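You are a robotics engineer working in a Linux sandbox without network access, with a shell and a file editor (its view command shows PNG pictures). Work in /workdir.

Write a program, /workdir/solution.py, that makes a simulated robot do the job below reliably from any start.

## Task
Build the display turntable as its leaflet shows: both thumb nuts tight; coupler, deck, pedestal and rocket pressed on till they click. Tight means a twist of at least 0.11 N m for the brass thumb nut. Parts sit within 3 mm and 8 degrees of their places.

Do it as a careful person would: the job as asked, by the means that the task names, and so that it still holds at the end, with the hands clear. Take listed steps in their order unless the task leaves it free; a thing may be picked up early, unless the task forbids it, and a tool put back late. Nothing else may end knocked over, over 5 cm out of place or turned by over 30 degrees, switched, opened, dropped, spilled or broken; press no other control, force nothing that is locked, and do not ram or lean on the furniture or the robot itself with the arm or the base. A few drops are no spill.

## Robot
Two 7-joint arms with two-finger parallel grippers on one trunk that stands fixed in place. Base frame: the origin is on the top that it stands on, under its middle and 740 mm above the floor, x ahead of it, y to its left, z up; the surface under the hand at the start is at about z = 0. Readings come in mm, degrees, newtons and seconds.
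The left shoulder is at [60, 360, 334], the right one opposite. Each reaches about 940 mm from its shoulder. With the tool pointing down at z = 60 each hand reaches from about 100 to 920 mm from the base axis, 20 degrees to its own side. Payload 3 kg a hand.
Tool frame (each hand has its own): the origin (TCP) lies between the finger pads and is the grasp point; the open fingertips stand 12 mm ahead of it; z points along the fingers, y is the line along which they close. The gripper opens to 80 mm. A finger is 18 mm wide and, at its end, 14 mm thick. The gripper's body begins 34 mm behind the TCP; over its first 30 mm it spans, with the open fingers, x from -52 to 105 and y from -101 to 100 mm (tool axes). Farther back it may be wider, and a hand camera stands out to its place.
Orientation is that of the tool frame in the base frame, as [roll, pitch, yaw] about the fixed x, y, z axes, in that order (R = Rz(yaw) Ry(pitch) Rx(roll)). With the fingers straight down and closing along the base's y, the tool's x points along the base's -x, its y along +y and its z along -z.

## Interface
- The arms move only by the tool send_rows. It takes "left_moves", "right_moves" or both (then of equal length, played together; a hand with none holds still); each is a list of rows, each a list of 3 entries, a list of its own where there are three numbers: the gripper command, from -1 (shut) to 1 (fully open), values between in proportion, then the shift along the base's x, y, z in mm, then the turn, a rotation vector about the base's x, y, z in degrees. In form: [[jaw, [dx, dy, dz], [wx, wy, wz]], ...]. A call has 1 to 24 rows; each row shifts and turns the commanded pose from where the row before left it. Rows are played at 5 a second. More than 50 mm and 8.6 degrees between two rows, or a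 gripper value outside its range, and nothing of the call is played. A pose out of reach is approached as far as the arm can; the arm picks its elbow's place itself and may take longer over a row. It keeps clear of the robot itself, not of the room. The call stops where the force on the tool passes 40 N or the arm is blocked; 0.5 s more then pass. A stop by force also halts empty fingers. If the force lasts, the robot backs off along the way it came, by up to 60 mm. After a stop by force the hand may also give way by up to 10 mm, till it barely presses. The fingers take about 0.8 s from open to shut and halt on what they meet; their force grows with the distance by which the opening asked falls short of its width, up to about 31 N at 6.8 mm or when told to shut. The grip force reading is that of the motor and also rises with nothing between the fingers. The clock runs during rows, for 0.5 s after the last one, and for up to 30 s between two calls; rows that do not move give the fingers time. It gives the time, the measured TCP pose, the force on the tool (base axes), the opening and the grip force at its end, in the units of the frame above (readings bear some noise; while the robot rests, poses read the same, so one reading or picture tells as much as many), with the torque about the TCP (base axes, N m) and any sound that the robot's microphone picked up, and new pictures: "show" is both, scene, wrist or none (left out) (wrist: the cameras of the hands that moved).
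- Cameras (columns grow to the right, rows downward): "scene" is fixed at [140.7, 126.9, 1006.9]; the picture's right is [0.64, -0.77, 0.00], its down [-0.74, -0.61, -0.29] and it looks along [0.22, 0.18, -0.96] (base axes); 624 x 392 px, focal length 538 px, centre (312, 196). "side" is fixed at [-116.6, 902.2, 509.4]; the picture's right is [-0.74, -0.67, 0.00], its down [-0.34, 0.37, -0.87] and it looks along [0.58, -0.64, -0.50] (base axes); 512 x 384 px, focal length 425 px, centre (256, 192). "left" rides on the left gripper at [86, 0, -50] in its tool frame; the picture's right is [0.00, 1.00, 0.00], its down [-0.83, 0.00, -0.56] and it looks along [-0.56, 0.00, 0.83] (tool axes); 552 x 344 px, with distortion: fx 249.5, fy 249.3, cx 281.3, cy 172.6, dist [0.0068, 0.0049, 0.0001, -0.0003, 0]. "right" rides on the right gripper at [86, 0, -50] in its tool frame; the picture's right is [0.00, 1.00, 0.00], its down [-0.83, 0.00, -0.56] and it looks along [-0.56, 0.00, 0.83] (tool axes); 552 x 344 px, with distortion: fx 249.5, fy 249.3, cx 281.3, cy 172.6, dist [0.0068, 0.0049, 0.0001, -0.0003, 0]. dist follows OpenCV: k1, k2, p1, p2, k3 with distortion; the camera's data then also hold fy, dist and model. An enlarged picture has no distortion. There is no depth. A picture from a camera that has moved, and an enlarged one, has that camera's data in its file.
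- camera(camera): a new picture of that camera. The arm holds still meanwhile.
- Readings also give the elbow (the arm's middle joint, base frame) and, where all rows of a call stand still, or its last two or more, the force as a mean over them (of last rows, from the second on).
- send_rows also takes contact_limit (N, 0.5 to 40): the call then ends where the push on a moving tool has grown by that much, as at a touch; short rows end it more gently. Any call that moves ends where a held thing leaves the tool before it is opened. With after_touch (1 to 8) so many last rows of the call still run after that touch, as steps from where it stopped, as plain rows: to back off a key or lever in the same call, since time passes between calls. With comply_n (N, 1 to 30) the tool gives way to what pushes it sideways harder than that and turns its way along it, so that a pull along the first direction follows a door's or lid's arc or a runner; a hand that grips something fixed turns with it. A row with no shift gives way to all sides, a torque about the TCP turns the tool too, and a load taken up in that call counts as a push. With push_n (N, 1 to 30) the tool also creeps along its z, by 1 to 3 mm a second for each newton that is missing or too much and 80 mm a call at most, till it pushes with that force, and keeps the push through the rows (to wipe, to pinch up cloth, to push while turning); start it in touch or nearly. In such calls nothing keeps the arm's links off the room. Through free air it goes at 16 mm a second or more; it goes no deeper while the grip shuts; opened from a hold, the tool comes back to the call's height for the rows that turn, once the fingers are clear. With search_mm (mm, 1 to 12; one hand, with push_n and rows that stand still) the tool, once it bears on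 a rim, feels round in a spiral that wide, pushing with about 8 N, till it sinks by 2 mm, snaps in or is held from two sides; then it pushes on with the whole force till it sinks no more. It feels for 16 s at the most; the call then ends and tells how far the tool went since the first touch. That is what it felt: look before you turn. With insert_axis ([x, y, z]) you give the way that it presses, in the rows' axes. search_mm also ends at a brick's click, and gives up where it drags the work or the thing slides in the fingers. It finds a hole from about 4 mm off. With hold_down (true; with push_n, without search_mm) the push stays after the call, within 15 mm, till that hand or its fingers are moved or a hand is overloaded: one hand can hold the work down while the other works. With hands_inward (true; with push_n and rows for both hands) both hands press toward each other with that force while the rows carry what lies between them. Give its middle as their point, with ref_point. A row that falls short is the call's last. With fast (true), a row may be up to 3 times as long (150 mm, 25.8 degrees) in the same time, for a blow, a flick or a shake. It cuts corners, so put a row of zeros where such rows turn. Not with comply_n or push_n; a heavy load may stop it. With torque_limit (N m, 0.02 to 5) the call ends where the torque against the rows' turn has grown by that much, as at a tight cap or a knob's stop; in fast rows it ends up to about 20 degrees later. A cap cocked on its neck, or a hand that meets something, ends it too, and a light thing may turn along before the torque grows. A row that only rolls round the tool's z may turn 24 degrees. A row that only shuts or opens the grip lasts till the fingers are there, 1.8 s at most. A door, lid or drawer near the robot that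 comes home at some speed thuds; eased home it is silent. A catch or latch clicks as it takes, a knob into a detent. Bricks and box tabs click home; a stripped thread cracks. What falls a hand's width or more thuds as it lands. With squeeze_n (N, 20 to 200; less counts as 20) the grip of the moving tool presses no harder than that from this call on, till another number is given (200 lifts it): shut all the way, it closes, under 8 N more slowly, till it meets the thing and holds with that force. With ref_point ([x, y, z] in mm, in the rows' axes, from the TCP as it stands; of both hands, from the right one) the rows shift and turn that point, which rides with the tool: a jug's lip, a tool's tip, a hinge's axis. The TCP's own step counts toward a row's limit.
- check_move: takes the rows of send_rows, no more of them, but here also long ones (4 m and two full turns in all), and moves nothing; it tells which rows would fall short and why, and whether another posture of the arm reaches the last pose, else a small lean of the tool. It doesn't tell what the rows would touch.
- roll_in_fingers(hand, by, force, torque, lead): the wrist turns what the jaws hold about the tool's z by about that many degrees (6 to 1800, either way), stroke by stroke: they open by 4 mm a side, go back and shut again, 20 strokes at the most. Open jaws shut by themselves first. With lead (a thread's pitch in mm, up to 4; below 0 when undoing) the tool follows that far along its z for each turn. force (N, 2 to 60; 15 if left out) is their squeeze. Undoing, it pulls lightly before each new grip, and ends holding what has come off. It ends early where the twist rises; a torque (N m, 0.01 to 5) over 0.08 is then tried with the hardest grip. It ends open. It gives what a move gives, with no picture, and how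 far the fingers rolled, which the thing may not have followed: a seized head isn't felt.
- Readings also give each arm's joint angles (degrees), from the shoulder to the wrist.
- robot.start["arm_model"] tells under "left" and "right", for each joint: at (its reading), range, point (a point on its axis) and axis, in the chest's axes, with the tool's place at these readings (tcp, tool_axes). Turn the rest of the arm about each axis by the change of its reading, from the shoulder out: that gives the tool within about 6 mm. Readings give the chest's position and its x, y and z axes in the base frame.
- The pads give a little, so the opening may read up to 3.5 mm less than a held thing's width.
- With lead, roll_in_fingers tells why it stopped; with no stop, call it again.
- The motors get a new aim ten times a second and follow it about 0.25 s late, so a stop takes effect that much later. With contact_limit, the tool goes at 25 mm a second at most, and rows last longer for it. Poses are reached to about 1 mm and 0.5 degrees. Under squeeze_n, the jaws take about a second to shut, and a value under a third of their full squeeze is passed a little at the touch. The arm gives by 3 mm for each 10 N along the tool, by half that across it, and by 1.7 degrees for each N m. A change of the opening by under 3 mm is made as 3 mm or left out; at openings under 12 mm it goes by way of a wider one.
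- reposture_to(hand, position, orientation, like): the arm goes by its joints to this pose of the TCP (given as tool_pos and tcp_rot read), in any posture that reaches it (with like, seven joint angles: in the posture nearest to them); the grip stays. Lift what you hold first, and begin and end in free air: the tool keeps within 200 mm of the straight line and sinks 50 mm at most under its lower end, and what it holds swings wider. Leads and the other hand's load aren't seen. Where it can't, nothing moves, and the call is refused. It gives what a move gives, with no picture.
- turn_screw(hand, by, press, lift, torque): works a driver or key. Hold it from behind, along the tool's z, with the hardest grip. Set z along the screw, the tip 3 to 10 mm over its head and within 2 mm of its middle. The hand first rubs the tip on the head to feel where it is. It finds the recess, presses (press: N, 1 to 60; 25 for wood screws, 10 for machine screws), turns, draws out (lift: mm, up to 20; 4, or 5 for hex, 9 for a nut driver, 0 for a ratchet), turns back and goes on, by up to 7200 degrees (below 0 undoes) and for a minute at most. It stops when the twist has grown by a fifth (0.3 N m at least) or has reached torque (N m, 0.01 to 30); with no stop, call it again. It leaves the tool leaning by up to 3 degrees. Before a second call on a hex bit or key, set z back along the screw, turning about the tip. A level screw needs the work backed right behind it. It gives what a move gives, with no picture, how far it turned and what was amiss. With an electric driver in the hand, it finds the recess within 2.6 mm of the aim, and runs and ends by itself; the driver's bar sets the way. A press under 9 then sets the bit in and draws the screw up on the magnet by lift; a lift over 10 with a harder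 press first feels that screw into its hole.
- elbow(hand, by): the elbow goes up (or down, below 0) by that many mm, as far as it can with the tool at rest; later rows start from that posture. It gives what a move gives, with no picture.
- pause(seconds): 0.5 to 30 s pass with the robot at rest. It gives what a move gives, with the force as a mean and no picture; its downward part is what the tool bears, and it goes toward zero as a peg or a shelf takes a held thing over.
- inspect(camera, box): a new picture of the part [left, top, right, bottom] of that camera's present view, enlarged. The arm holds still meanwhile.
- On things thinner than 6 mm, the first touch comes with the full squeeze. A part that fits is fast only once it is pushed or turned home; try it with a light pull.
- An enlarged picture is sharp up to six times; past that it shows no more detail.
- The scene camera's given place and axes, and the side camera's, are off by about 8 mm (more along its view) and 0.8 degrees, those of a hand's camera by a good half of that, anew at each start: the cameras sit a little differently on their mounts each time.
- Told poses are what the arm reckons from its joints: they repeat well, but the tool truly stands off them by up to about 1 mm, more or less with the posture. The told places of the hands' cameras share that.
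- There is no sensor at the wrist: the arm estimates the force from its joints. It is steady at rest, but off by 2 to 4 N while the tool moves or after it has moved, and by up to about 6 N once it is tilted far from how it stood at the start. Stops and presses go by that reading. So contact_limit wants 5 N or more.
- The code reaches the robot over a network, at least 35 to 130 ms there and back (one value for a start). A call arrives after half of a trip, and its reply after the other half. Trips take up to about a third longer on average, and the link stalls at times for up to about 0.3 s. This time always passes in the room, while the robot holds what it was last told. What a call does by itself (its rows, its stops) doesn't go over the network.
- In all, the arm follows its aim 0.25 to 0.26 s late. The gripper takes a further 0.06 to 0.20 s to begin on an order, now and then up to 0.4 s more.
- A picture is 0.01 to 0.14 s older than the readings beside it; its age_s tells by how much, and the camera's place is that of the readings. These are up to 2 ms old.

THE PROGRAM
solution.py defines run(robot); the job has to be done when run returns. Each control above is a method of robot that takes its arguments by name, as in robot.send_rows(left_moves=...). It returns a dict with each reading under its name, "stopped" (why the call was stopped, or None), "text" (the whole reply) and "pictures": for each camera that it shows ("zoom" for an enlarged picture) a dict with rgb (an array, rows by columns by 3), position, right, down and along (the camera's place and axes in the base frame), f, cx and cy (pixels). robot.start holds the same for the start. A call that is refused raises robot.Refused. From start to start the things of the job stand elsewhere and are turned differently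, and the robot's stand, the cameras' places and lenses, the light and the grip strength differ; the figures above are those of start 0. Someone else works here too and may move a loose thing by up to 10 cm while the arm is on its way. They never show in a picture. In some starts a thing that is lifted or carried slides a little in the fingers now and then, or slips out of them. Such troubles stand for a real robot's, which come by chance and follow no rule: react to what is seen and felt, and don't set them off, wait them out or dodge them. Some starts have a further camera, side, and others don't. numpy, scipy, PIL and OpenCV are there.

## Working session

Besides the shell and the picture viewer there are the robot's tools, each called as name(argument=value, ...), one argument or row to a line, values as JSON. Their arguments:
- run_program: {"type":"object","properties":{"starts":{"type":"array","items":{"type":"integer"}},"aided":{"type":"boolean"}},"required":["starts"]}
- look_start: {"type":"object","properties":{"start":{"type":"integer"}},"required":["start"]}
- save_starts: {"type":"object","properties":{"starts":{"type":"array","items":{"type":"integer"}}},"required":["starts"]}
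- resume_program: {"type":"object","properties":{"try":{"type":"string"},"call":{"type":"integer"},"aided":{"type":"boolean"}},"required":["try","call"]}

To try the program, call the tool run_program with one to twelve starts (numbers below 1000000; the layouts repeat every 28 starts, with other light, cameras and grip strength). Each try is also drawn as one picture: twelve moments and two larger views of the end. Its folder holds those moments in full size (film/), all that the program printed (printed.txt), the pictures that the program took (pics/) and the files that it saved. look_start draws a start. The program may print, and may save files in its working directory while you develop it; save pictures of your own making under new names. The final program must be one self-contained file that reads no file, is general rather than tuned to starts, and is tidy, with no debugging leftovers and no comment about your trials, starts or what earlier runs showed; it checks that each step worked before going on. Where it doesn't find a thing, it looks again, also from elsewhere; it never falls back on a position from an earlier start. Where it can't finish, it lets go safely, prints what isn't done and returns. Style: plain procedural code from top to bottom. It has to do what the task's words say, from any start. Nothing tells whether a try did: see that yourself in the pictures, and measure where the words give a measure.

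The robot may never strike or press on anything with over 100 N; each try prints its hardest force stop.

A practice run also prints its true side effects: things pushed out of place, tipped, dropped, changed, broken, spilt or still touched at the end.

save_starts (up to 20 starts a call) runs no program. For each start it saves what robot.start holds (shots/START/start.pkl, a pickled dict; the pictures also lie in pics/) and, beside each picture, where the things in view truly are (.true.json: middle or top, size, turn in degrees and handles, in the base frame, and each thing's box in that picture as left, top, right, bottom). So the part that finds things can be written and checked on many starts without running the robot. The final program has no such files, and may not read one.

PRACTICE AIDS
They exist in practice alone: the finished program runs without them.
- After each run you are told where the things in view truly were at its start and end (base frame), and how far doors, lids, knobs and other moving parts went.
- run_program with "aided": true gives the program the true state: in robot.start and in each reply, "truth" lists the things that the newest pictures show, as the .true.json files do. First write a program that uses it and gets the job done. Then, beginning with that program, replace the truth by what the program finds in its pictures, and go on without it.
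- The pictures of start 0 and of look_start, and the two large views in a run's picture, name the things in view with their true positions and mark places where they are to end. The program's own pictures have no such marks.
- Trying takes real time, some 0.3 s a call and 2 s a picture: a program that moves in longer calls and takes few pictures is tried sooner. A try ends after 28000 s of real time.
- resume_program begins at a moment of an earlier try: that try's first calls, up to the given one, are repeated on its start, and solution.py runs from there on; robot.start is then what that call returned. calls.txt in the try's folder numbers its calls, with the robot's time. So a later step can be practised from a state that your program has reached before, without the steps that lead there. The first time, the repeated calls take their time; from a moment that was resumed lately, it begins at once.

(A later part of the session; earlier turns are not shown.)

```bash
cd /workdir; cat src/f_arm.py src/g_planning.py
```

```text
# ---------------------------------------------------------------- the left arm: postures and the room round it

SHOULDER = np.array([60.0, 360.0, 334.0])
SIGNS = np.array([-1, 1, -1, 1, -1, 1, -1])
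LIMITS = np.array([(-164, 164), (-99, 99), (-164, 164), (6, 174), (-164, 164), (-33, 179), (-209, 119)])
UPPER_ARM, FOREARM, ELBOW_OFFSET, WRIST_OFFSET, HAND_LENGTH = 316, 384, 82.5, 88, 207
HAND_BOXES = np.array([[(-26, -104, -60), (26, 104, -32)], [(-34, -104, -110), (34, 104, -60)], [(70, -18, -82), (108, 18, -38)],
                       [(-54, -18, -90), (-28, 18, -46)], [(30, -18, -110), (90, 18, -60)]])
HAND_CORNERS = np.vstack([box(*corners.T) for corners in np.r_[HAND_BOXES, finger_boxes(40)]])
HAND_BALLS = np.array([(0, y * share, z, radius) for y, z, radius in ((73, -53, 23), (58, -97, 33)) for share in (-1, -0.33, 0.33, 1)]
                      + [(93, 0, -59, 12), (-40, 0, -68, 18), (0, 15, -8, 13), (0, -15, -8, 13)])
# What the arm keeps clear of: its own base, the trunk and the base of the right arm, as (x, y, z, radius).
FIXED_BALLS = np.array([(65, 354, 0, 106), (65, 354, 40, 108), (65, 354, 85, 103), (65, 354, 119, 104), (-20, 360, 44, 103),
                        (60, 360, 174, 84), (60, 360, 214, 85), (30, 0, 20, 62), (30, 0, 100, 62)]
                       + [(30, 0, z, 24) for z in range(160, 900, 40)] + [(60, -360, z, 110) for z in range(0, 700, 100)])
LOW_HOVER, HOVER, LOW_TRAVEL, TRAVEL = 45, 70, 105, 175
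WIDE_OPEN = 80


def cheapest(options):
    return min((option for option in options if option and option.cost < np.inf), key=lambda option: option.cost, default=None)


def angle_round(axis, a, b):
    return np.degrees(np.arctan2((cross(a, b) * axis).sum(-1), (a * b).sum(-1)))


def links(joints):
    """For rows of joint angles: the seven joint axes, the elbow, the wrist and the tool's pose."""
    angles = np.radians(joints * SIGNS).T[..., None]
    axes = [np.array([0.0, 1.0, 0.0]), UP + np.zeros((len(joints), 3))]
    for angle in angles[:6]:
        axes.append(axes[-2] * np.cos(angle) + cross(axes[-1], axes[-2]) * np.sin(angle))
    upper, hinge, fore, pitch, z = axes[3:]
    outward = cross(pitch, z)
    x = outward * np.cos(angles[6]) + cross(z, outward) * np.sin(angles[6])
    elbow = SHOULDER + UPPER_ARM * upper + ELBOW_OFFSET * cross(hinge, upper)
    wrist = elbow + FOREARM * fore - ELBOW_OFFSET * cross(hinge, fore)
    tool = np.tile(np.eye(4), (len(joints), 1, 1))
    tool[:, :3] = np.stack([x, cross(z, x), z, wrist + HAND_LENGTH * z - WRIST_OFFSET * outward], 2)
    return np.stack(axes[1:], 1), elbow, wrist, tool


def postures(pose):
    """Rows of joint angles that put the tool at this pose, a few for each angle of the last joint."""
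    last, branch, side = np.array(np.meshgrid(np.arange(*LIMITS[6], 4), (1, -1), (1, -1))).reshape(3, -1, 1)
    x, y, z, at = pose[:3].T
    outward = np.cos(np.radians(last)) * x + np.sin(np.radians(last)) * y
    pitch, reach = cross(z, outward), at - HAND_LENGTH * z + WRIST_OFFSET * outward - SHOULDER
    a, b, c = np.hypot(UPPER_ARM, ELBOW_OFFSET), np.hypot(FOREARM, ELBOW_OFFSET), norm(reach, axis=1, keepdims=True)
    along, slant = reach / c, (reach / c * pitch).sum(1, keepdims=True)
    with np.errstate(invalid="ignore", divide="ignore"):
        at_wrist = np.arccos((b * b + c * c - a * a) / (2 * b * c)) + np.arctan2(ELBOW_OFFSET, FOREARM)
        at_shoulder = np.arccos((a * a + c * c - b * b) / (2 * a * c)) + np.arctan2(ELBOW_OFFSET, UPPER_ARM)
        share, across = -slant / np.tan(at_wrist) / np.sqrt(1 - slant ** 2), unit(pitch - slant * along)
        across = share * across + branch * np.sqrt(1 - share ** 2) * cross(along, across)
        fore, upper = np.cos(at_wrist) * along + np.sin(at_wrist) * across, np.cos(at_shoulder) * along - np.sin(at_shoulder) * across
        hinge, swing = cross(along, across), side * unit(cross(UP, upper))
        joints = SIGNS * np.c_[angle_round(UP, np.array([0, 1, 0]), swing), angle_round(swing, UP, upper),
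                               angle_round(upper, swing, hinge), angle_round(hinge, upper, fore), angle_round(fore, hinge, pitch),
                               angle_round(pitch, fore, z), -last]
        return joints[((joints > LIMITS[:, 0]) & (joints < LIMITS[:, 1])).all(1)]


def follow(joints, pose):
    """Where rows of joint angles end up when the tool moves on to a nearby pose, and whether each gets there smoothly."""
    smooth = True
    for share in (1 / 4, 1 / 3, 1 / 2, 1, 1):
        axes, elbow, wrist, tool = links(joints)
        pivots = np.stack([SHOULDER + 0 * elbow] * 3 + [elbow, wrist, wrist, tool[:, :3, 3]], 1)
        slopes = np.concatenate([cross(axes, tool[:, None, :3, 3] - pivots), 200 * axes], 2) * SIGNS[:, None]
        error = np.c_[pose[:3, 3] - tool[:, :3, 3], 100 * cross(tool[:, :3, :3].transpose(0, 2, 1), pose[:3, :3].T).sum(1)]
        step = share * np.degrees(slopes @ np.linalg.solve(slopes.transpose(0, 2, 1) @ slopes + 20 * np.eye(6), error[..., None]))[..., 0]
        joints = joints + step
        smooth &= ((abs(step) < 10) & (joints > LIMITS[:, 0] + 1) & (joints < LIMITS[:, 1] - 1)).all(1)
    return joints, smooth & (norm(error, axis=1) < 3)


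def balls(centres, radii):
    return np.dstack([np.stack(centres, 1), np.tile(radii, (len(centres[0]), 1))])


def arm_room(joints, around, travelling=False, carried=None):
    """For rows of joint angles: how far (mm, or degrees) the arm stays from its limits, from itself and from what is around.

    The robot wants more room when it is travelling by its joints. The hand counts against the things
    around only where `carried` gives the points of its load (which may be none).
    """
    axes, elbow, wrist, tool = links(joints)
    _, swing, upper, hinge, fore, pitch, z = axes.transpose(1, 0, 2)
    flange = tool[:, :3, 3] - HAND_LENGTH * z
    shoulder = balls([SHOULDER + 35 * swing - 70 * UP] + [SHOULDER + d * swing for d in (-68, 0, 68)]
                     + [SHOULDER + d * upper for d in (70, 130, 190)], [72] + [75] * 6)
    lower_arm = balls([elbow + d * hinge for d in (-55, 55)] + [wrist - d * fore for d in (310, 260, 210)], [55] * 5)
    wrist = balls([wrist - d * fore - 80 * pitch for d in (160, 110, 60)] + [wrist + d * pitch for d in (-75, -30, 15)]
                  + [flange + d * z for d in (-19, 15, 65)], [30, 45, 40, 36, 36, 64, 53, 36, 36])
    hand = np.r_[HAND_BALLS, np.zeros((0, 4)) if carried is None else np.c_[carried, np.full(len(carried), 3)]]
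    hand = balls((tool[:, :3, :3] @ hand[:, :3].T + tool[:, :3, 3:]).transpose(2, 0, 1), hand[:, 3])

    def gaps(a, b):
        distance = np.sqrt(sum((a[:, :, None, k] - b[:, None, :, k]) ** 2 for k in range(3)))
        return (distance - a[:, :, None, 3] - b[:, None, :, 3]).min((1, 2))

    def from_obstacles(a):
        return (np.minimum(around.tree.query(a[..., :3], distance_upper_bound=135)[0], a[..., 2]) - a[..., 3]).min(1) - 22

    far = np.hstack([wrist, hand])
    whole = np.hstack([lower_arm, far])
    return np.min([np.minimum(joints - LIMITS[:, 0], LIMITS[:, 1] - joints).min(1) * 2 - 8 * travelling,
                   gaps(far, shoulder) - 20 * travelling, gaps(wrist[:, 1:2], shoulder[:, [1, 3]]) - 23,
                   gaps(whole, FIXED_BALLS[None]) - 5 * travelling, around.wall - (whole[..., 0] + whole[..., 3]).max(1) - 25,
                   from_obstacles(lower_arm) - 40, from_obstacles(wrist if carried is None else far),
                   abs(joints[:, None] - around.refused).max(2).min(1) - 20 * travelling], axis=0)


def hand_room(points, pose, opening, heights=(0,)):
    """How far the hand stays from these points, at this pose and at these heights above it."""
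    boxes = np.r_[HAND_BOXES, finger_boxes(opening)]
    corners = moved(pose, HAND_CORNERS)
    points = points[((points > corners.min(0) - 12) & (points < corners.max(0) + (12, 12, 12 + max(heights)))).all(1)]
    points = np.vstack([points - height * UP for height in heights])
    points = moved(inv(pose), points[points[:, 2] > corners[:, 2].min() - 12])
    outside = np.maximum(boxes[:, None, 0] - points, points - boxes[:, None, 1])
    return norm(np.maximum(outside, 0), axis=2).min(initial=12)


def lowest_of_hand(pose):
    return moved(pose, HAND_CORNERS)[:, 2].min()


def posture_cost(joints, room, around):
    return (0.15 * abs(joints[:, 2]) + 0.03 * abs(joints - around.joints).sum(1) + np.maximum(0, 15 - room)
            + 12 * np.maximum(0, 5 - room) + np.where(room > 0, 0, np.inf))


def walk(joints, room, poses, around):
    """Follow these tool poses from rows of joint angles; yields each pose with the rows there and their least room so far."""
    for pose in poses:
        joints, room, alive = joints.copy(), room.copy(), room > 0
        if alive.any():
            joints[alive], reached = follow(joints[alive], pose)
            room[alive] = np.where(reached, np.minimum(room[alive], arm_room(joints[alive], around)), -np.inf)
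        yield pose, joints, room


def way_down(pose, around, turns=(), least=LOW_HOVER):
    """The best way to come down on this tool pose and to turn there: the posture to start from, the place to hover, the cost.

    Near the arm's own base there is no room overhead, so the hand comes in from farther out, and if need be only `least` above.
    """
    joints = postures(pose)
    room = np.where(abs(joints[:, 2]) < 120, arm_room(joints, around), -np.inf) if len(joints) else np.zeros(0)
    joints, room, options = joints[room > 0], room[room > 0], []
    if not len(joints):
        return None
    for _, _, room in walk(joints, room, [pose @ spin(turn) for turn in turns], around):
        pass
    usual, most = max(LOW_HOVER, LOW_TRAVEL - pose[2, 3]), max(LOW_HOVER, TRAVEL - pose[2, 3])
    outward = 35 * unit((pose[:3, 3] - SHOULDER) * (1 - UP)) + 20 * UP
    for detour, height, step in ((0, usual, (most - usual) / 3 * UP), (12, usual, outward), (40, least, outward)):
        if room.max() <= 0 or any(option.cost < 50 for option in options):
            break
        *_, (low, *there) = walk(joints, room, [raised(pose, share * height) for share in (0.5, 1)], around)
        for entry, start, left in walk(*there, [frame(k * step) @ low for k in range(4)], around):
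            if left.max() <= 0 or detour and min(hand_room(around.points, entry, opening) for opening in (10, WIDE_OPEN)) < 10:
                break
            cost = posture_cost(start, np.minimum(left, arm_room(start, around, travelling=True)), around)
            cost += detour + 0.15 * max(0, TRAVEL - entry[2, 3]) + 2 * max(0, LOW_TRAVEL - entry[2, 3])
            hover = raised(pose, min(HOVER, (low if detour else entry)[2, 3] - pose[2, 3]))
            options.append(SimpleNamespace(cost=cost.min(), joints=start[cost.argmin()], pose=pose, hover=hover))
    return cheapest(options)


def between(start, goal):
    return np.linspace(start, goal, int(abs(goal - start).max() / 4) + 2)


def route(goal, around, carried):
    """Postures to go through, joint by joint, so that the arm and its load stay clear."""
    def room(joints):
        return arm_room(np.array(joints), around, True, carried).min()

    start, chance = around.joints, np.random.default_rng(len(around.refused))
    least = min(0, room([start, goal])) - 2
    detours = [[]] + [[np.clip(start + (goal - start) * chance.uniform(0.1, 0.9) + chance.normal(0, spread, 7) * (1, 1, 0.5, 1, 1, 1, 1),
                               LIMITS[:, 0] + 8, LIMITS[:, 1] - 8)] for spread in np.linspace(5, 45, 400)]
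    for detour in detours:
        stops = [start, *detour, goal]
        if room(stops) > least and all(room(between(a, b)) > least for a, b in zip(stops, stops[1:])):
            return [joints for a, b in zip(stops, stops[1:]) for joints in legs(a, b)]
    raise RuntimeError("there is no clear way for the arm")


def legs(start, goal):
    """Cut a joint move into pieces over which the tool goes nearly straight."""
    path = links(between(start, goal))[3][:, :3, 3]
    off_line = norm(cross(path - path[0], unit(path[-1] - path[0])), axis=1).max()
    if max(off_line, norm(path - path[0], axis=1).max() - norm(path[-1] - path[0])) < 130 and path[:, 2].min() > path[[0, -1], 2].min() - 30:
        return [goal]
    return legs(start, (start + goal) / 2) + legs((start + goal) / 2, goal)


# ---------------------------------------------------------------- choosing grasps and places

PAD = 3.5
# How the open fingers stand round a grip: their gap, how far they stay short of it, how far aside and how far askew.
# All but the first are for tight places; as they shut, the fingers shove the part to the middle and turn it square.
STANCES = [SimpleNamespace(gap=gap, short=short, aside=aside, skew=skew) for gap, short, aside, skew in (
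    (9, 0, 0, 0), (5, 0, 0, 0), (6, 4, 0, 0), (6, 7, 0, 0), (6, 0, 12, 0), (6, 0, -12, 0), (6, 0, 23, 0), (6, 0, -23, 0),
    (6, 0, 0, 35), (6, 0, 0, -35), (5, 7, 0, 12), (5, 7, 0, -12), (5, 9.5, 0, 22), (5, 9.5, 0, -22))]
RISE = (0, 10, 20, 32, 45, 58, HOVER)
SHOVE = 37  # so far the plinth may be pushed to make room
NEAREST_WALL = 680  # the arm keeps within this till it has seen the leaflet, which leans against the wall


def joints_now(cell):
    return np.array(cell.now["left_joint angles"], float)


def surroundings(cell, without=None):
    """Everything that stands on the top, as points. For the arm's checks they are thinned out, and tall things get a wide berth."""
    points = np.vstack([-999 * UP] + [moved(thing.pose, thing.shape.skin) for thing in cell.things if thing is not without])
    coarse = np.vstack([points] + [points[points[:, 2] > 120] + shift for shift in box((-25,), (-30, 30), (20,))])
    wall = min((thing.pose[0, 3] + 100 for thing in cell.things if thing.name == "leaflet"), default=NEAREST_WALL)
    return SimpleNamespace(points=points, tree=cKDTree(np.unique((coarse / 14).round(), axis=0) * 14), wall=wall, known={},
                           joints=joints_now(cell), refused=np.array(cell.refused))


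def failures_at(cell, pose):
    return sum(distance < 12 and angle < 12 for distance, angle in (apart(pose, other) for other in cell.failed))


def approach(cell, around, pose, opening):
    """How to bring the hand down on this pose with the fingers so far open, or None."""
    key = (pose * [20, 20, 20, 2] + 0.001).round().astype(int).tobytes(), opening
    if key not in around.known:
        room = hand_room(around.points, pose, opening, RISE)
        way = around.known[key] = way_down(pose, around) if room > 1.5 else None
        if way:
            way.cost += max(0, 12 - room) + 4 * max(0, 4 - room) + 120 * failures_at(cell, pose)
    return around.known[key]


def slant_of(hold):
    """How far the fingers lean from the axis of a part that they hold; `hold` is the part's pose in the tool frame."""
    return 180 - lean_of(hold)


def grasp_groups(thing, stance):
    """The ways to take the thing, the most natural first: (cost, grip, hold, tool poses that differ only in yaw)."""
    lean, squared, groups = lean_of(thing.pose), (spin(stance.skew) @ thing.pose)[:3, :3], []
    for number, place in enumerate(KINDS[thing.name].grips):
        widest = place.width + 0.5 * abs(stance.skew)
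        place = changed(place, stance=stance, widest=widest, opening=widest + stance.gap + 2 * abs(stance.aside), release=widest + 7)
        if place.closing:
            ways = [[squared @ place.closing]]
        elif abs(squared[2, 2]) < 0.99:
            ways = [[cross(UP, squared[:, 2])], [cross(squared[:, 2], UP)]]
        else:
            ways = [] if stance.skew else [[(thing.pose @ spin(turn))[:3, 1] for turn in range(0, 360, 15 if stance is STANCES[0] else 9)]]
        lifts = (0, 2, 4, 5.5, 7) if 45 < lean < 135 else (0,)
        for each, (rank, height), lift, pitch in product(ways, enumerate(place.heights), lifts, range(-45, 61, 5)):
            if abs(unit(each[0])[2]) < 0.15 and place.opening <= WIDE_OPEN and (abs(pitch) >= 30 or not stance.short):
                cost = abs(pitch) + 4 * rank + 2 * lift + (0 if place.mounts else 5) + number
                groups.append((cost, place, moved(thing.pose, (*place.at, height)) + lift * UP, pitch, each))
    own, aside = moved(thing.pose, thing.shape.skin), frame((0, stance.aside, 0))
    for cost, place, middle, pitch, ways in sorted(groups, key=lambda group: group[0]):
        in_hand = frame((stance.short * np.sign(pitch), 0, 0), (0, 180 + pitch, 0)) @ frame((0, 0, -PAD))
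        poses = [frame(middle, (0, 0, np.degrees(np.arctan2(-x, y)))) @ in_hand for x, y, _ in ways]
        hold = hold_at(poses[0] @ aside, place, thing)
        # The pads' grooves would twist a round part that leans only a little from them.
        grooved = not place.closing and 3 < min(slant_of(hold), 180 - slant_of(hold)) < 28
        if not grooved and lowest_of_hand(poses[0]) > 1.8:
            poses = [pose @ aside for pose in poses if hand_room(own, pose, place.widest + 2.5) > 0.6]
            if poses:
                yield cost, place, hold, poses


def hold_at(pose, place, thing):
    """The thing's pose in the tool frame once the fingers have shut on it from this tool pose."""
    squared = frame(pose[:3, 3], place.stance.skew * UP) @ frame(-pose[:3, 3]) @ thing.pose
    return frame((0, place.stance.aside, 0)) @ inv(pose) @ squared


def plan_mount(cell, around, name, seat, hold, opening):
    """How to bring a part that is held so onto its seat, turned in whichever way suits the arm."""
    seats = [seat @ spin(turn) for turn in np.arange(0, 360, 360 / (KINDS[name].symmetry or 24))]
    ways = [(approach(cell, around, cell.plinth.pose @ seat @ inv(hold), opening), seat) for seat in seats]
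    return cheapest(changed(way, seat=seat) for way, seat in ways if way)


def plan_direct(cell, thing, seat, stance=STANCES[0]):
    """The best grasp from which the thing can go straight onto its seat."""
    around, best = surroundings(cell, thing), None
    for cost, place, hold, poses in grasp_groups(thing, stance):
        if best and 2 * cost + 25 > best.cost:
            break
        for pose in poses if place.mounts and slant_of(hold) <= KINDS[thing.name].most_slant else ():
            way = approach(cell, around, pose, place.opening)
            onward = way and plan_mount(cell, around, thing.name, seat, hold_at(pose, place, thing), place.release)
            if onward:
                best = cheapest([best, changed(way, cost=2 * cost + way.cost + onward.cost, grip=place, slant=slant_of(hold), direct=True)])
    return best


def set_down_pose(thing, hold):
    """A tool pose over the origin that stands the held thing up, or else lays it on its side, or else puts it back as it lay."""
    upright, tool = np.degrees(np.arctan2(hold[0, 2], -hold[2, 2])), thing.pose @ inv(hold)
    rests = [] if thing.name == "rocket" or abs(hold[1, 2]) > 0.3 else [0, 90] if lean_of(thing.pose) > 135 else [0]
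    ideals = [(upright - np.copysign(rest, upright), rest) for rest in rests]
    options = [(ideal - np.copysign(left, ideal), rest, 2 * (left + rest)) for ideal, rest in ideals for left in np.arange(0, 21, 2.5)]
    for pitch, rest, cost in options + [(np.degrees(np.arctan2(tool[2, 0], -tool[2, 2])), lean_of(thing.pose), 250 * (thing.name != "rocket"))]:
        pose = pointing_down((0, 0, 0), 0, pitch)
        corners, middle = moved(pose @ hold, thing.shape.corners), moved(pose @ hold, thing.shape.middle)
        pose = frame((-middle[0], -middle[1], -corners[:, 2].min())) @ pose
        if -46 < pitch < 62 and lowest_of_hand(pose) > 1.5:
            return SimpleNamespace(pose=pose, rest=rest, cost=cost, radius=norm((corners - middle)[:, :2], axis=1).max())
    return None


def free_spots(cell, around, near, radius):
    """Places on the bare top, well within the arm's reach, with room for a thing of this radius."""
    taken = ~cell.ground
    rows, columns = np.int32(np.round((around.points[:, :2] - GROUND[0, 0, :2]) / CELL)).T
    taken[np.clip(rows, 0, taken.shape[0] - 1), np.clip(columns, 0, taken.shape[1] - 1)] = True
    room = cv2.distanceTransform(np.uint8(~taken), cv2.DIST_L2, 5) * CELL - radius
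    reach = norm(GROUND[..., :2] - SHOULDER[:2], axis=2)
    cost = 0.06 * norm(GROUND - near, axis=2) - np.minimum(room, 50) + 0.5 * np.maximum(0, 320 - reach)
    cost[(room < 10) | (reach < 220) | (reach > 660) | (GROUND[..., 0] < 130)] = np.inf
    for _ in range(8):
        if cost.min() < np.inf:
            spot = GROUND.reshape(-1, 3)[cost.argmin()]
            cost[norm(GROUND - spot, axis=2) < 45] = np.inf
            yield spot


def plan_set_down(cell, thing, hold, opening, seat):
    """Where and how to put the held thing down so that it can be taken again for its seat."""
    around, stand, options = surroundings(cell, thing), set_down_pose(thing, hold), []
    others = [other for other in cell.things if other is not thing]
    for spot in free_spots(cell, around, middle_of(thing), stand.radius) if stand else ():
        ways = filter(None, (approach(cell, around, frame(spot, (0, 0, yaw)) @ stand.pose, opening) for yaw in range(0, 360, 24)))
        for way in sorted(ways, key=lambda way: way.cost)[:15 if stand.rest > 45 else 3 if KINDS[thing.name].symmetry else 1]:
            pose = way.pose @ hold
            if stand.rest < 10:
                pose = settled(thing.shape, frame(pose[:3, 3], (0, 0, np.degrees(np.arctan2(pose[1, 0], pose[0, 0])))), 0)
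            onward = plan_direct(changed(cell, things=others), thing_at(thing.name, pose), seat)
            options.append(changed(way, result=pose, radius=stand.radius, onward=onward))
            if onward or stand.rest > 45 and thing.name != "rocket":
                return options[-1]
    return options[0] if options else None


def plan_shift(cell, thing, stance):
    """The best grasp for putting the thing down anew."""
    around, best = surroundings(cell, thing), None
    for cost, place, hold, poses in grasp_groups(thing, stance):
        if best and cost + 10 > best.cost:
            break
        stand = set_down_pose(thing, hold)
        for way in filter(None, (approach(cell, around, pose, place.opening) for pose in poses)) if stand else ():
            best = cheapest([best, changed(way, cost=cost + stand.cost + way.cost, grip=place, direct=False)])
    return best


def plan_grasp(cell, thing, seat):
    """The grasp to take next: one for the seat if there is a good one, else one for putting the thing down anew."""
    direct = plan_direct(cell, thing, seat)
    if direct and direct.slant <= KINDS[thing.name].easy_slant and direct.cost < 150:
        return direct
    best = None
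    for rank, stance in enumerate(STANCES):
        if not best or best.cost > 130 + 10 * rank:
            shift = plan_shift(cell, thing, stance)
            best = cheapest([best, shift and changed(shift, cost=shift.cost + 10 * rank)])
    if best and direct:
        down = plan_set_down(cell, thing, hold_at(best.pose, best.grip, thing), best.grip.release, seat)
        onward = down and down.onward
        straighter = onward and direct.slant > max(onward.slant + 8, KINDS[thing.name].easy_slant)
        return best if straighter or onward and best.cost + onward.cost < direct.cost else direct
    return best or direct


def plan_shove(cell, thing, seat):
    """How to push the plinth a little aside, with the fingers at one of its sides, so that the hand can get at the thing."""
    plinth, around = cell.plinth, surroundings(cell)
    others = [other for other in cell.things if other is not plinth]
    points = surroundings(changed(cell, things=[other for other in others if other.name != "deck"])).points
    for side in sorted((plinth.pose @ spin(turn) for turn in range(0, 360, 90)), key=lambda side: (side[:3, 3] - SHOULDER) @ side[:3, 0]):
        shift = frame(-SHOVE * side[:3, 0])
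        aside = changed(plinth, pose=shift @ plinth.pose)
        after = changed(cell, plinth=aside, things=[aside, *others])
        if abs(moved(inv(aside.pose), points)[:, :2]).max(1).min() > 95 and apart(aside.pose, cell.first_place)[0] < 46:
            poses = [side @ pointing_down((110, 0, 24), yaw, pitch) for yaw, pitch in ((0, 0), (0, 15), (0, 30), (180, 0), (180, -15))]
            way = cheapest(approach(cell, around, pose, 40) for pose in poses if approach(after, surroundings(after), shift @ pose, 40))
            if way and plan_grasp(after, thing, seat):
                return changed(way, shift=-(SHOVE + 11) * side[:3, 0])
    return None


def plan_strokes(cell, nut):
    """The widest sweep of the wrist over the nut at this pose, and the way down to where each stroke starts."""
    around = surroundings(cell)
    at = nut[:3, 3] + (KINDS["nut"].grips[0].heights[0] + PAD) * UP
    yaws = np.arange(0, 360, 12)
    rooms = np.array([hand_room(around.points, pointing_down(at, yaw), 27) for yaw in yaws])
    best = None
    for sweep, (k, yaw) in product((120, 96, 72, 48, 24), enumerate(yaws)):
        room, pose = rooms[np.arange(k - sweep // 12, k + 1)].min(), pointing_down(at, yaw)
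        cost = 6000 / sweep + 120 * failures_at(cell, pose)
        if room > 1.5 and not (best and cost + 10 > best.cost):
            way = way_down(pose, around, range(24, sweep + 1, 24), least=22)
            best = cheapest([best, way and changed(way, cost=cost + way.cost + 8 * max(0, 5 - room), sweep=sweep)])
    return best
```

```bash
cd /workdir; cat src/h_motion.py src/j_handling.py
```

```text
# ---------------------------------------------------------------- moving

STILL = (0, 0, 0)
PARKING_PLACE = (400, -500, 425)


def call(cell, control, **arguments):
    """Use one of the robot's controls, keep what it reads and hears, and notice a part that has got away."""
    try:
        reply = getattr(cell.robot, control)(**arguments)
    except cell.robot.Refused as refusal:
        raise RuntimeError(f"{control} was refused: {refusal}") from refusal
    cell.now.update(reply)
    cell.heard += reply["text"].partition("heard:")[2].partition("\n")[0]
    cell.at_rest = control in ("pause", "inspect")
    log_call(cell, control, arguments, reply)  #dbg
    if cell.held and ("left the tool" in reply["text"] or cell.now["left_opening"] < cell.held.grip.width - 4.5):
        name, cell.held, cell.stale, cell.aim = cell.held.name, None, True, tool_now(cell)
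        raise RuntimeError(f"the {name} has slipped out of the fingers")
    return reply


def tool_now(cell, hand="left"):
    turn = Rotation.from_euler("xyz", cell.now[hand + "_tcp_rot"], degrees=True)
    return frame(cell.now[hand + "_tool_pos"], turn.as_rotvec(degrees=True))


def row(opening, shift=STILL, turn=STILL):
    return [float(np.clip(opening / 40 - 1, -1, 1)), [float(v) for v in shift], [float(v) for v in turn]]


def play(cell, rows, **options):
    """Play these rows with the left hand; tells whether it was not stopped."""
    return not any(call(cell, "send_rows", left_moves=rows[k:k + 24], **options)["stopped"] for k in range(0, len(rows), 24))


def set_jaws(cell, opening):
    cell.opening = opening
    if abs(opening - cell.now["left_opening"]) > 1:
        play(cell, [row(opening)])


def move(cell, pose, step=30, touch=None):
    """Go straight to the pose; with `touch`, stop at a push of so many newtons. Tells whether the hand got there."""
    shift, turn = pose[:3, 3] - cell.aim[:3, 3], turn_of(pose @ inv(cell.aim))
    if norm(shift) < 0.01 and norm(turn) < 0.01:
        return True
    count = int(max(norm(shift) / step, norm(turn) / 7)) + 1
    played = play(cell, [row(cell.opening, shift / count, turn / count)] * count, **({"contact_limit": touch} if touch else {}))
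    distance, angle = apart(tool_now(cell), pose)
    arrived = played and distance < 3 and angle < 2.5
    cell.aim = pose if arrived else tool_now(cell)
    log("   off aim", vec(tool_now(cell) @ inv(frame(pose[:3, 3]) @ frame(turn=turn_of(pose))))[3:], tool_now(cell)[:3, 3] - pose[:3, 3], arrived)  #dbg
    return arrived


def push(cell, force, **options):
    """Bear straight down with this force."""
    play(cell, [row(cell.opening)] * 4, push_n=force, insert_axis=[0, 0, -1], **options)
    cell.aim = tool_now(cell)


def load_points(cell):
    """A few points of what the hand holds, in the tool frame."""
    if not cell.held:
        return np.zeros((0, 3))
    corners = cell.held.shape.corners
    return moved(cell.held.hold, corners[::max(1, len(corners) // 24)])


def swing(cell, joints, halvings=4):
    """One move by the joints. With a load the robot refuses moves that tilt it on the way, so these are cut in halves."""
    pose = links(joints[None])[3][0]
    orientation = Rotation.from_matrix(pose[:3, :3]).as_euler("xyz", degrees=True)
    try:
        call(cell, "reposture_to", hand="left", position=pose[:3, 3].tolist(), orientation=orientation.tolist(), like=joints.tolist())
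    except RuntimeError as trouble:
        cell.aim = cell.entry = cell.hover = tool_now(cell)
        if not isinstance(trouble.__cause__, cell.robot.Refused):
            raise
        log("refused", joints_now(cell).round(), joints.round(), halvings, trouble)  #dbg
        if not (halvings and cell.held):
            cell.refused.append(joints)
            raise
        swing(cell, (joints_now(cell) + joints) / 2, halvings - 1)
        return swing(cell, joints, halvings - 1)
    distance, angle = apart(tool_now(cell), pose)
    cell.aim = cell.entry = cell.hover = pose if distance < 3 else tool_now(cell)
    if distance > 20 or angle > 10:
        cell.refused.append(joints)
        raise RuntimeError("the arm has stopped short")


def travel(cell, goal):
    """Take the arm through free air to this posture."""
    for joints in route(goal, surroundings(cell), load_points(cell)):
        swing(cell, joints)


def hover_over(cell, way):
    cell.goal = way.pose
    travel(cell, way.joints)
    cell.hover = way.hover
    if not move(cell, way.hover):
        raise RuntimeError("the hand can't get over its goal")


def lift(cell):
    """Go straight up, slowly at first, to the height at which the hand hovered."""
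    for height, step in ((min(cell.aim[2, 3] + 16, cell.hover[2, 3]), 6), (cell.hover[2, 3], 20)):
        if height > cell.aim[2, 3] + 2:
            move(cell, raised(cell.aim, height - cell.aim[2, 3]), step)


def leave(cell):
    """Go up and out the way the hand came."""
    lift(cell)
    move(cell, cell.entry, step=20)


def park_right_hand(cell):
    """Take the right hand, which is not needed, up and out of the way."""
    shift = PARKING_PLACE - tool_now(cell, "right")[:3, 3] - 90 * UP
    count = int(norm(shift) / 40) + 1
    call(cell, "send_rows", right_moves=[row(WIDE_OPEN, 30 * UP)] * 3)
    call(cell, "send_rows", right_moves=[row(WIDE_OPEN, shift / count)] * count)


# ---------------------------------------------------------------- handling the parts

MOST_FAILURES = 6  # in one step
# Where to try, in turn, when a part comes down on the rim of its seat.
PECKS = [(0, 0, 0)] * 2 + [moved(spin(turn), (radius, 0, 0)) for radius, count in ((0.55, 6), (1.1, 10)) for turn in np.arange(0, 360, 360 / count)]


def shove_plinth(cell, way):
    hover_over(cell, way)
    set_jaws(cell, 40)
    descend(cell, way.pose, "plinth")
    cell.stale = True
    move(cell, frame(way.shift) @ way.pose, step=3, touch=14)
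    move(cell, way.pose, step=10)
    leave(cell)


def choose(cell, step):
    """A loose part for this step and the grasp for it; the top is searched again if none is known."""
    def doubt(thing):
        return apart(thing.pose, cell.plinth.pose)[0] / 1200 - thing.sureness

    for looks in range(len(STATIONS) + 1):
        if cell.stale:
            look_over(cell)
        loose = sorted((thing for thing in cell.things if thing.name == step.name), key=doubt)
        for thing in loose:
            grasp = plan_grasp(cell, thing, step.seat)
            log_thing(f"plan {grasp and (round(grasp.cost), grasp.direct, vec(grasp.pose), grasp.joints.round())}", cell, thing)  #dbg
            if grasp:
                return thing, grasp
        way = looks and loose and plan_shove(cell, loose[0], step.seat)
        if way:
            log("shove", vec(way.pose), way.shift)  #dbg
            shove_plinth(cell, way)
        cell.stale = True
    raise RuntimeError(f"no {step.name} is to be seen where the hand could take it")


def descend(cell, pose, what):
    """Bring the open fingers down round something, feeling for the last of the way."""
    if not (move(cell, raised(pose, 40)) and move(cell, pose, step=5, touch=9)) and apart(tool_now(cell), pose)[0] > 2.5:
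        raise RuntimeError(f"something is in the way of the fingers at the {what}")


def still_there(cell, thing, grasp):
    """Look at the thing from above. Gives the tool pose for the grasp, or None if the thing or its neighbours have moved."""
    def here(other):
        return other is thing or other.name == thing.name and norm(middle_of(other) - middle_of(thing)) < 0.7 * thing.shape.radius

    hold = inv(grasp.pose) @ thing.pose
    look_around(cell)
    view = close_view(cell, middle_of(thing), 1.2 * thing.shape.radius + 8)
    read_colours(view)
    cell.things = [other for other in cell.things if not here(other)]
    seen = judged([view], thing)
    if seen.sureness < 0.6:  # it may lie in another way than it seemed from afar
        rivals = [judged([view], guess) for guess in guesses(view, thing.name, thing.shape, cell.things) if here(guess)]
        seen = max([seen] + [rival for rival in rivals if rival.sureness > seen.sureness + 0.1], key=lambda each: each.sureness)
    thing.pose, thing.sureness = seen.pose, seen.sureness
    log_thing(f"close {seen.share:.2f}", cell, thing); shot("close", view, [(thing.shape, thing.pose)])  #dbg
    there = seen.share > 0.35 and seen.sureness > 0.15
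    cell.things += [thing] * there
    pose = thing.pose @ inv(hold)
    distance, angle = apart(pose, grasp.pose)
    room = hand_room(surroundings(cell, thing).points, pose, grasp.grip.opening, RISE)
    return pose if there and distance < 12 and angle < 15 and room > 0.8 else None


def pick_up(cell, step):
    """Take a part for this step; tells whether it is held so that it can go straight onto its seat."""
    for _ in range(5):
        thing, grasp = choose(cell, step)
        hover_over(cell, grasp)
        pose = still_there(cell, thing, grasp)
        if pose is not None:
            break
        leave(cell)
    else:
        raise RuntimeError(f"the {step.name} is never where it was seen")
    set_jaws(cell, grasp.grip.opening)
    descend(cell, pose, step.name)
    set_jaws(cell, 0)
    if not grasp.grip.width - 3.6 < cell.now["left_opening"] < grasp.grip.widest + 1.5:
        set_jaws(cell, grasp.grip.opening)
        raise RuntimeError(f"the fingers have not closed on the {step.name} as they should")
    cell.things = [other for other in cell.things if other is not thing]
    cell.held = SimpleNamespace(**vars(thing), grip=grasp.grip, hold=hold_at(pose, grasp.grip, thing))
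    leave(cell)
    return grasp.direct


def let_go(cell):
    """Open the fingers and draw the hand up off the part."""
    opening, cell.held = cell.held.grip.release, None
    set_jaws(cell, opening)
    lift(cell)


def set_down(cell, step):
    """Put the held part on a bare spot of the top."""
    part = cell.held
    for _ in range(4):
        measure_hold(cell)
        way = plan_set_down(cell, part, part.hold, part.grip.release, step.seat)
        if not way:
            break
        log("set down", vec(way.pose), way.joints.round(), bool(way.onward))  #dbg
        hover_over(cell, way)
        look_around(cell)
        points = surroundings(cell).points
        nearest = norm(points[:, :2] - moved(way.result, part.shape.middle)[:2], axis=1).min()
        if nearest > way.radius + 3 and hand_room(points, way.pose, part.grip.release, RISE) > 0.8:
            move(cell, raised(way.pose, 20))
            if move(cell, raised(way.pose, 6), step=3, touch=7):
                move(cell, raised(way.pose, -3), step=1, touch=6)
            let_go(cell)
            cell.things.append(thing_at(part.name, way.result))
            look_around(cell)
            return leave(cell)
        leave(cell)
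    raise RuntimeError(f"there is no place to put the {part.name} down")


def hover_over_seat(cell, step):
    """Bring the held part over its seat, wherever the plinth now stands; gives the seat, turned as suits the arm."""
    part = cell.held
    for _ in range(3):
        way = plan_mount(cell, surroundings(cell), part.name, step.seat, part.hold, part.grip.release)
        if not way:
            break
        log("mount", vec(way.pose), way.joints.round(), round(way.cost))  #dbg
        hover_over(cell, way)
        if not measure_hold(cell) or slant_of(part.hold) > KINDS[part.name].most_slant + 6:
            break
        if not track_plinth(cell):
            leave(cell)
            look_over(cell)
        else:
            pose = cell.plinth.pose @ way.seat @ inv(part.hold)
            distance, angle = apart(pose, way.pose)
            if distance < 15 and angle < 10 and hand_room(surroundings(cell).points, pose, part.grip.release, RISE) > 0.5:
                return way.seat
            leave(cell)
    raise RuntimeError(f"the {part.name} can't be brought to its seat as it is held")


def press_on(cell, seat):
    """Lower the held part onto its seat and push it down; tells whether it was felt or heard to go home."""
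    part, known = cell.held, KINDS[cell.held.name]

    def above(height, aside=STILL):
        return frame(aside + height * UP) @ cell.plinth.pose @ seat @ inv(part.hold)

    def gap():
        return tool_now(cell)[2, 3] - above(0)[2, 3]

    def on_rim():
        return gap() > known.depth - 2

    move(cell, above(min(known.depth + 22, gap())))
    for count, aside in enumerate(PECKS):
        if count % 6 < 2 and count < 13:
            move(cell, above(known.depth + 7), step=5, touch=9)
            measure_hold(cell)
            track_plinth(cell)
            sharpen_on(cell, raised(seat, known.depth), max(24, part.shape.radius))
        else:
            move(cell, raised(cell.aim, 5))
        move(cell, above(known.depth + 2.5, aside), step=5)
        cell.heard = ""
        move(cell, above(-1.5, aside), step=1, touch=7)
        log("gap", round(gap(), 1), "of", known.depth, "peck", count)  #dbg
        if not on_rim():
            break
    else:
        move(cell, raised(cell.aim, 5))
        move(cell, above(known.depth + 1), step=5)
        push(cell, 8, search_mm=3)
        log("gap after search", round(gap(), 1))  #dbg
    if on_rim():
        raise RuntimeError(f"the {part.name} doesn't go onto its seat")
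    for force in (8, 14, 22, 30, 30) if known.clicks else (8, 14):
        if not ("snap" in cell.heard if known.clicks else gap() < 1.2):
            push(cell, force)
            log("gap at", force, round(gap(), 1), cell.heard)  #dbg
    return "snap" in cell.heard if known.clicks else gap() < 2.2


def note_built(cell, built):
    """Keep this list of (name, seat) as what is on the plinth, and make it part of the plinth's model."""
    cell.built, pieces = built, [("plinth", np.eye(4)), *built]
    cell.plinth.shape = joined([(SHAPES[name], seat) for name, seat in pieces])
    cell.plinth.tops = [(half_x, half_y, seat[2, 3] + height) for name, seat in pieces for half_x, half_y, height in KINDS[name].tops]


def install(cell, step):
    """Fetch a part, take it anew if need be, put it on its seat, and see that it sits there."""
    for _ in range(4):
        if pick_up(cell, step):
            break
        set_down(cell, step)
    else:
        raise RuntimeError(f"there is no grasp that brings the {step.name} to its seat")
    seat = hover_over_seat(cell, step)
    home = press_on(cell, seat)
    let_go(cell)
    open_wide(cell)
    note_built(cell, cell.built + [(step.name, seat)])
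    pose = None
    try:
        pose = seen_on_seat(cell, step.name, seat, np.arange(0, KINDS[step.name].depth + 3, 3))
    finally:
        home = home and pose is not None and apart(pose, cell.plinth.pose @ seat)[0] < 4.5
        if not home:
            note_built(cell, cell.built[:-1])
            cell.things += [] if pose is None else [thing_at(step.name, pose, 2)]
            cell.stale = pose is None
    if not home:
        raise RuntimeError(f"the {step.name} is not home on its seat")


def turned_along(cell, seat):
    """How far the plinth has turned with the nut on this seat since it was last seen."""
    before = cell.plinth.pose
    track_plinth(cell, [seat @ spin(-angle) @ inv(seat) for angle in range(0, 21, 4)])
    return -turn_of(cell.plinth.pose @ inv(before))[2]


def twist_firmly(cell, seat, start):
    """Turn the nut on a little with the hardest grip; tells whether it holds so fast that it takes the plinth along."""
    set_jaws(cell, 0)
    track_plinth(cell)
    turned = 0
    for angle in (8, 16, 24):
        if turned < 2.5:
            move(cell, start @ spin(angle))
            turned += turned_along(cell, seat)
    log("twist", angle, turned)  #dbg
    set_jaws(cell, NUT_OPENING)
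    move(cell, start)
    return turned >= 2.5


def turn_till_tight(cell, seat, start):
    """Turn the nut by short strokes till the wrist has felt the torque three times, or till the loose plinth gives way to it."""
    felt = 0
    for _ in range(40):
        reply = call(cell, "roll_in_fingers", hand="left", by=18, force=60, torque=NUT_TORQUE, lead=THREAD_PITCH)
        cell.aim, stopped = tool_now(cell), "twist" in (reply["stopped"] or "")
        felt += stopped
        move(cell, start)
        if turned_along(cell, seat) > 4 or stopped and twist_firmly(cell, seat, start) or felt == 3:
            return True
    return False


def tighten(cell, step):
    """Spin the nut down its stud, then turn it till it is tight."""
    way = plan_strokes(cell, cell.plinth.pose @ step.seat)
    if not way:
        raise RuntimeError("the fingers have no room to turn the nut")
    log("strokes", way.sweep, vec(way.pose), way.joints.round())  #dbg
    on_plinth = inv(cell.plinth.pose) @ way.pose
    hover_over(cell, way)
    open_wide(cell)
    if not track_plinth(cell):
        cell.stale = True
        raise RuntimeError("the plinth is not where it was")
    sharpen_on(cell, step.seat, 24)
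    start = cell.plinth.pose @ on_plinth
    set_jaws(cell, NUT_OPENING)
    descend(cell, start, "nut")
    while step.free_turn >= 24:
        count = min(way.sweep, step.free_turn) // 24
        step.free_turn -= 24 * count
        if not play(cell, [row(0), *[row(0, turn=-24 * UP)] * count, row(NUT_OPENING), *[row(NUT_OPENING, turn=24 * UP)] * count]):
            raise RuntimeError("the hand was stopped while it spun the nut")
    track_plinth(cell)
    tight = turn_till_tight(cell, step.seat, start)
    lift(cell)
    open_wide(cell)
    note_built(cell, [(name, step.seat if name == "nut" and apart(seat, step.seat)[0] < 9 else seat) for name, seat in cell.built])
    pose = seen_on_seat(cell, "nut", step.seat, (0, 2, 4))
    if not tight or pose is None or (inv(cell.plinth.pose @ step.seat) @ pose)[2, 3] > 1.5:
        raise RuntimeError("the nut has not come tight")


def free_hand(cell, step):
    """Get the hand up and empty, wherever the last step has left it."""
    if apart(cell.aim, tool_now(cell))[0] > 2 or apart(cell.aim, tool_now(cell))[1] > 2:
        cell.aim = tool_now(cell)
    if not cell.held:
        set_jaws(cell, cell.opening or cell.now["left_opening"] + 7)
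    leave(cell)
    if cell.held:
        set_down(cell, step)


def start_cell(robot):
    """All that the program knows and keeps track of."""
    lens = robot.start["pictures"]["left"]
    camera = frame(lens["position"], Rotation.from_matrix(np.c_[lens["right"], lens["down"], lens["along"]]).as_rotvec(degrees=True))
    plinth = thing_at("plinth", frame((0, 0, -999)))
    cell = SimpleNamespace(
        robot=robot, now=dict(robot.start), heard="", at_rest=True, opening=WIDE_OPEN, held=None,
        goal=np.eye(4), failed=[], refused=[np.full(7, 999)],
        lens=SimpleNamespace(f=lens["f"], centre=np.array([lens["cx"], lens["cy"]]), size=np.array(lens["rgb"].shape[1::-1])),
        gains=np.ones(3, np.float32), calibrated=False, surveys=0, stale=True,
        plinth=plinth, first_place=None, things=[plinth], built=[], steps=leaflet_steps())
    cell.aim = cell.entry = cell.hover = tool_now(cell)
    cell.mount = inv(cell.aim) @ camera
    return cell


def run(robot):
    cell = start_cell(robot)
    park_right_hand(cell)
    while cell.steps and len(cell.failed) < MOST_FAILURES:
        step = cell.steps[0]
        log("=====", step.name, step.turns, cell.now["time"])  #dbg
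        try:
            free_hand(cell, step)
            if not cell.calibrated:
                prepare_camera(cell)
            if cell.stale:
                look_over(cell)
            (tighten if step.turns else install)(cell, step)
            cell.steps, cell.failed = cell.steps[1:], []
        except RuntimeError as trouble:
            print(f"Trouble: {trouble}.")
            log("TROUBLE", trouble)  #dbg
            cell.failed.append(cell.goal)
    try:
        free_hand(cell, step)
        go_to_station(cell, STATIONS[0][2])
    except RuntimeError as trouble:
        print(f"Trouble: {trouble}.")
    left = [("tightening a " if step.turns else "") + step.name for step in cell.steps]
    print("Not done: " + ", ".join(left) + "." if left else "The turntable is built.")
```

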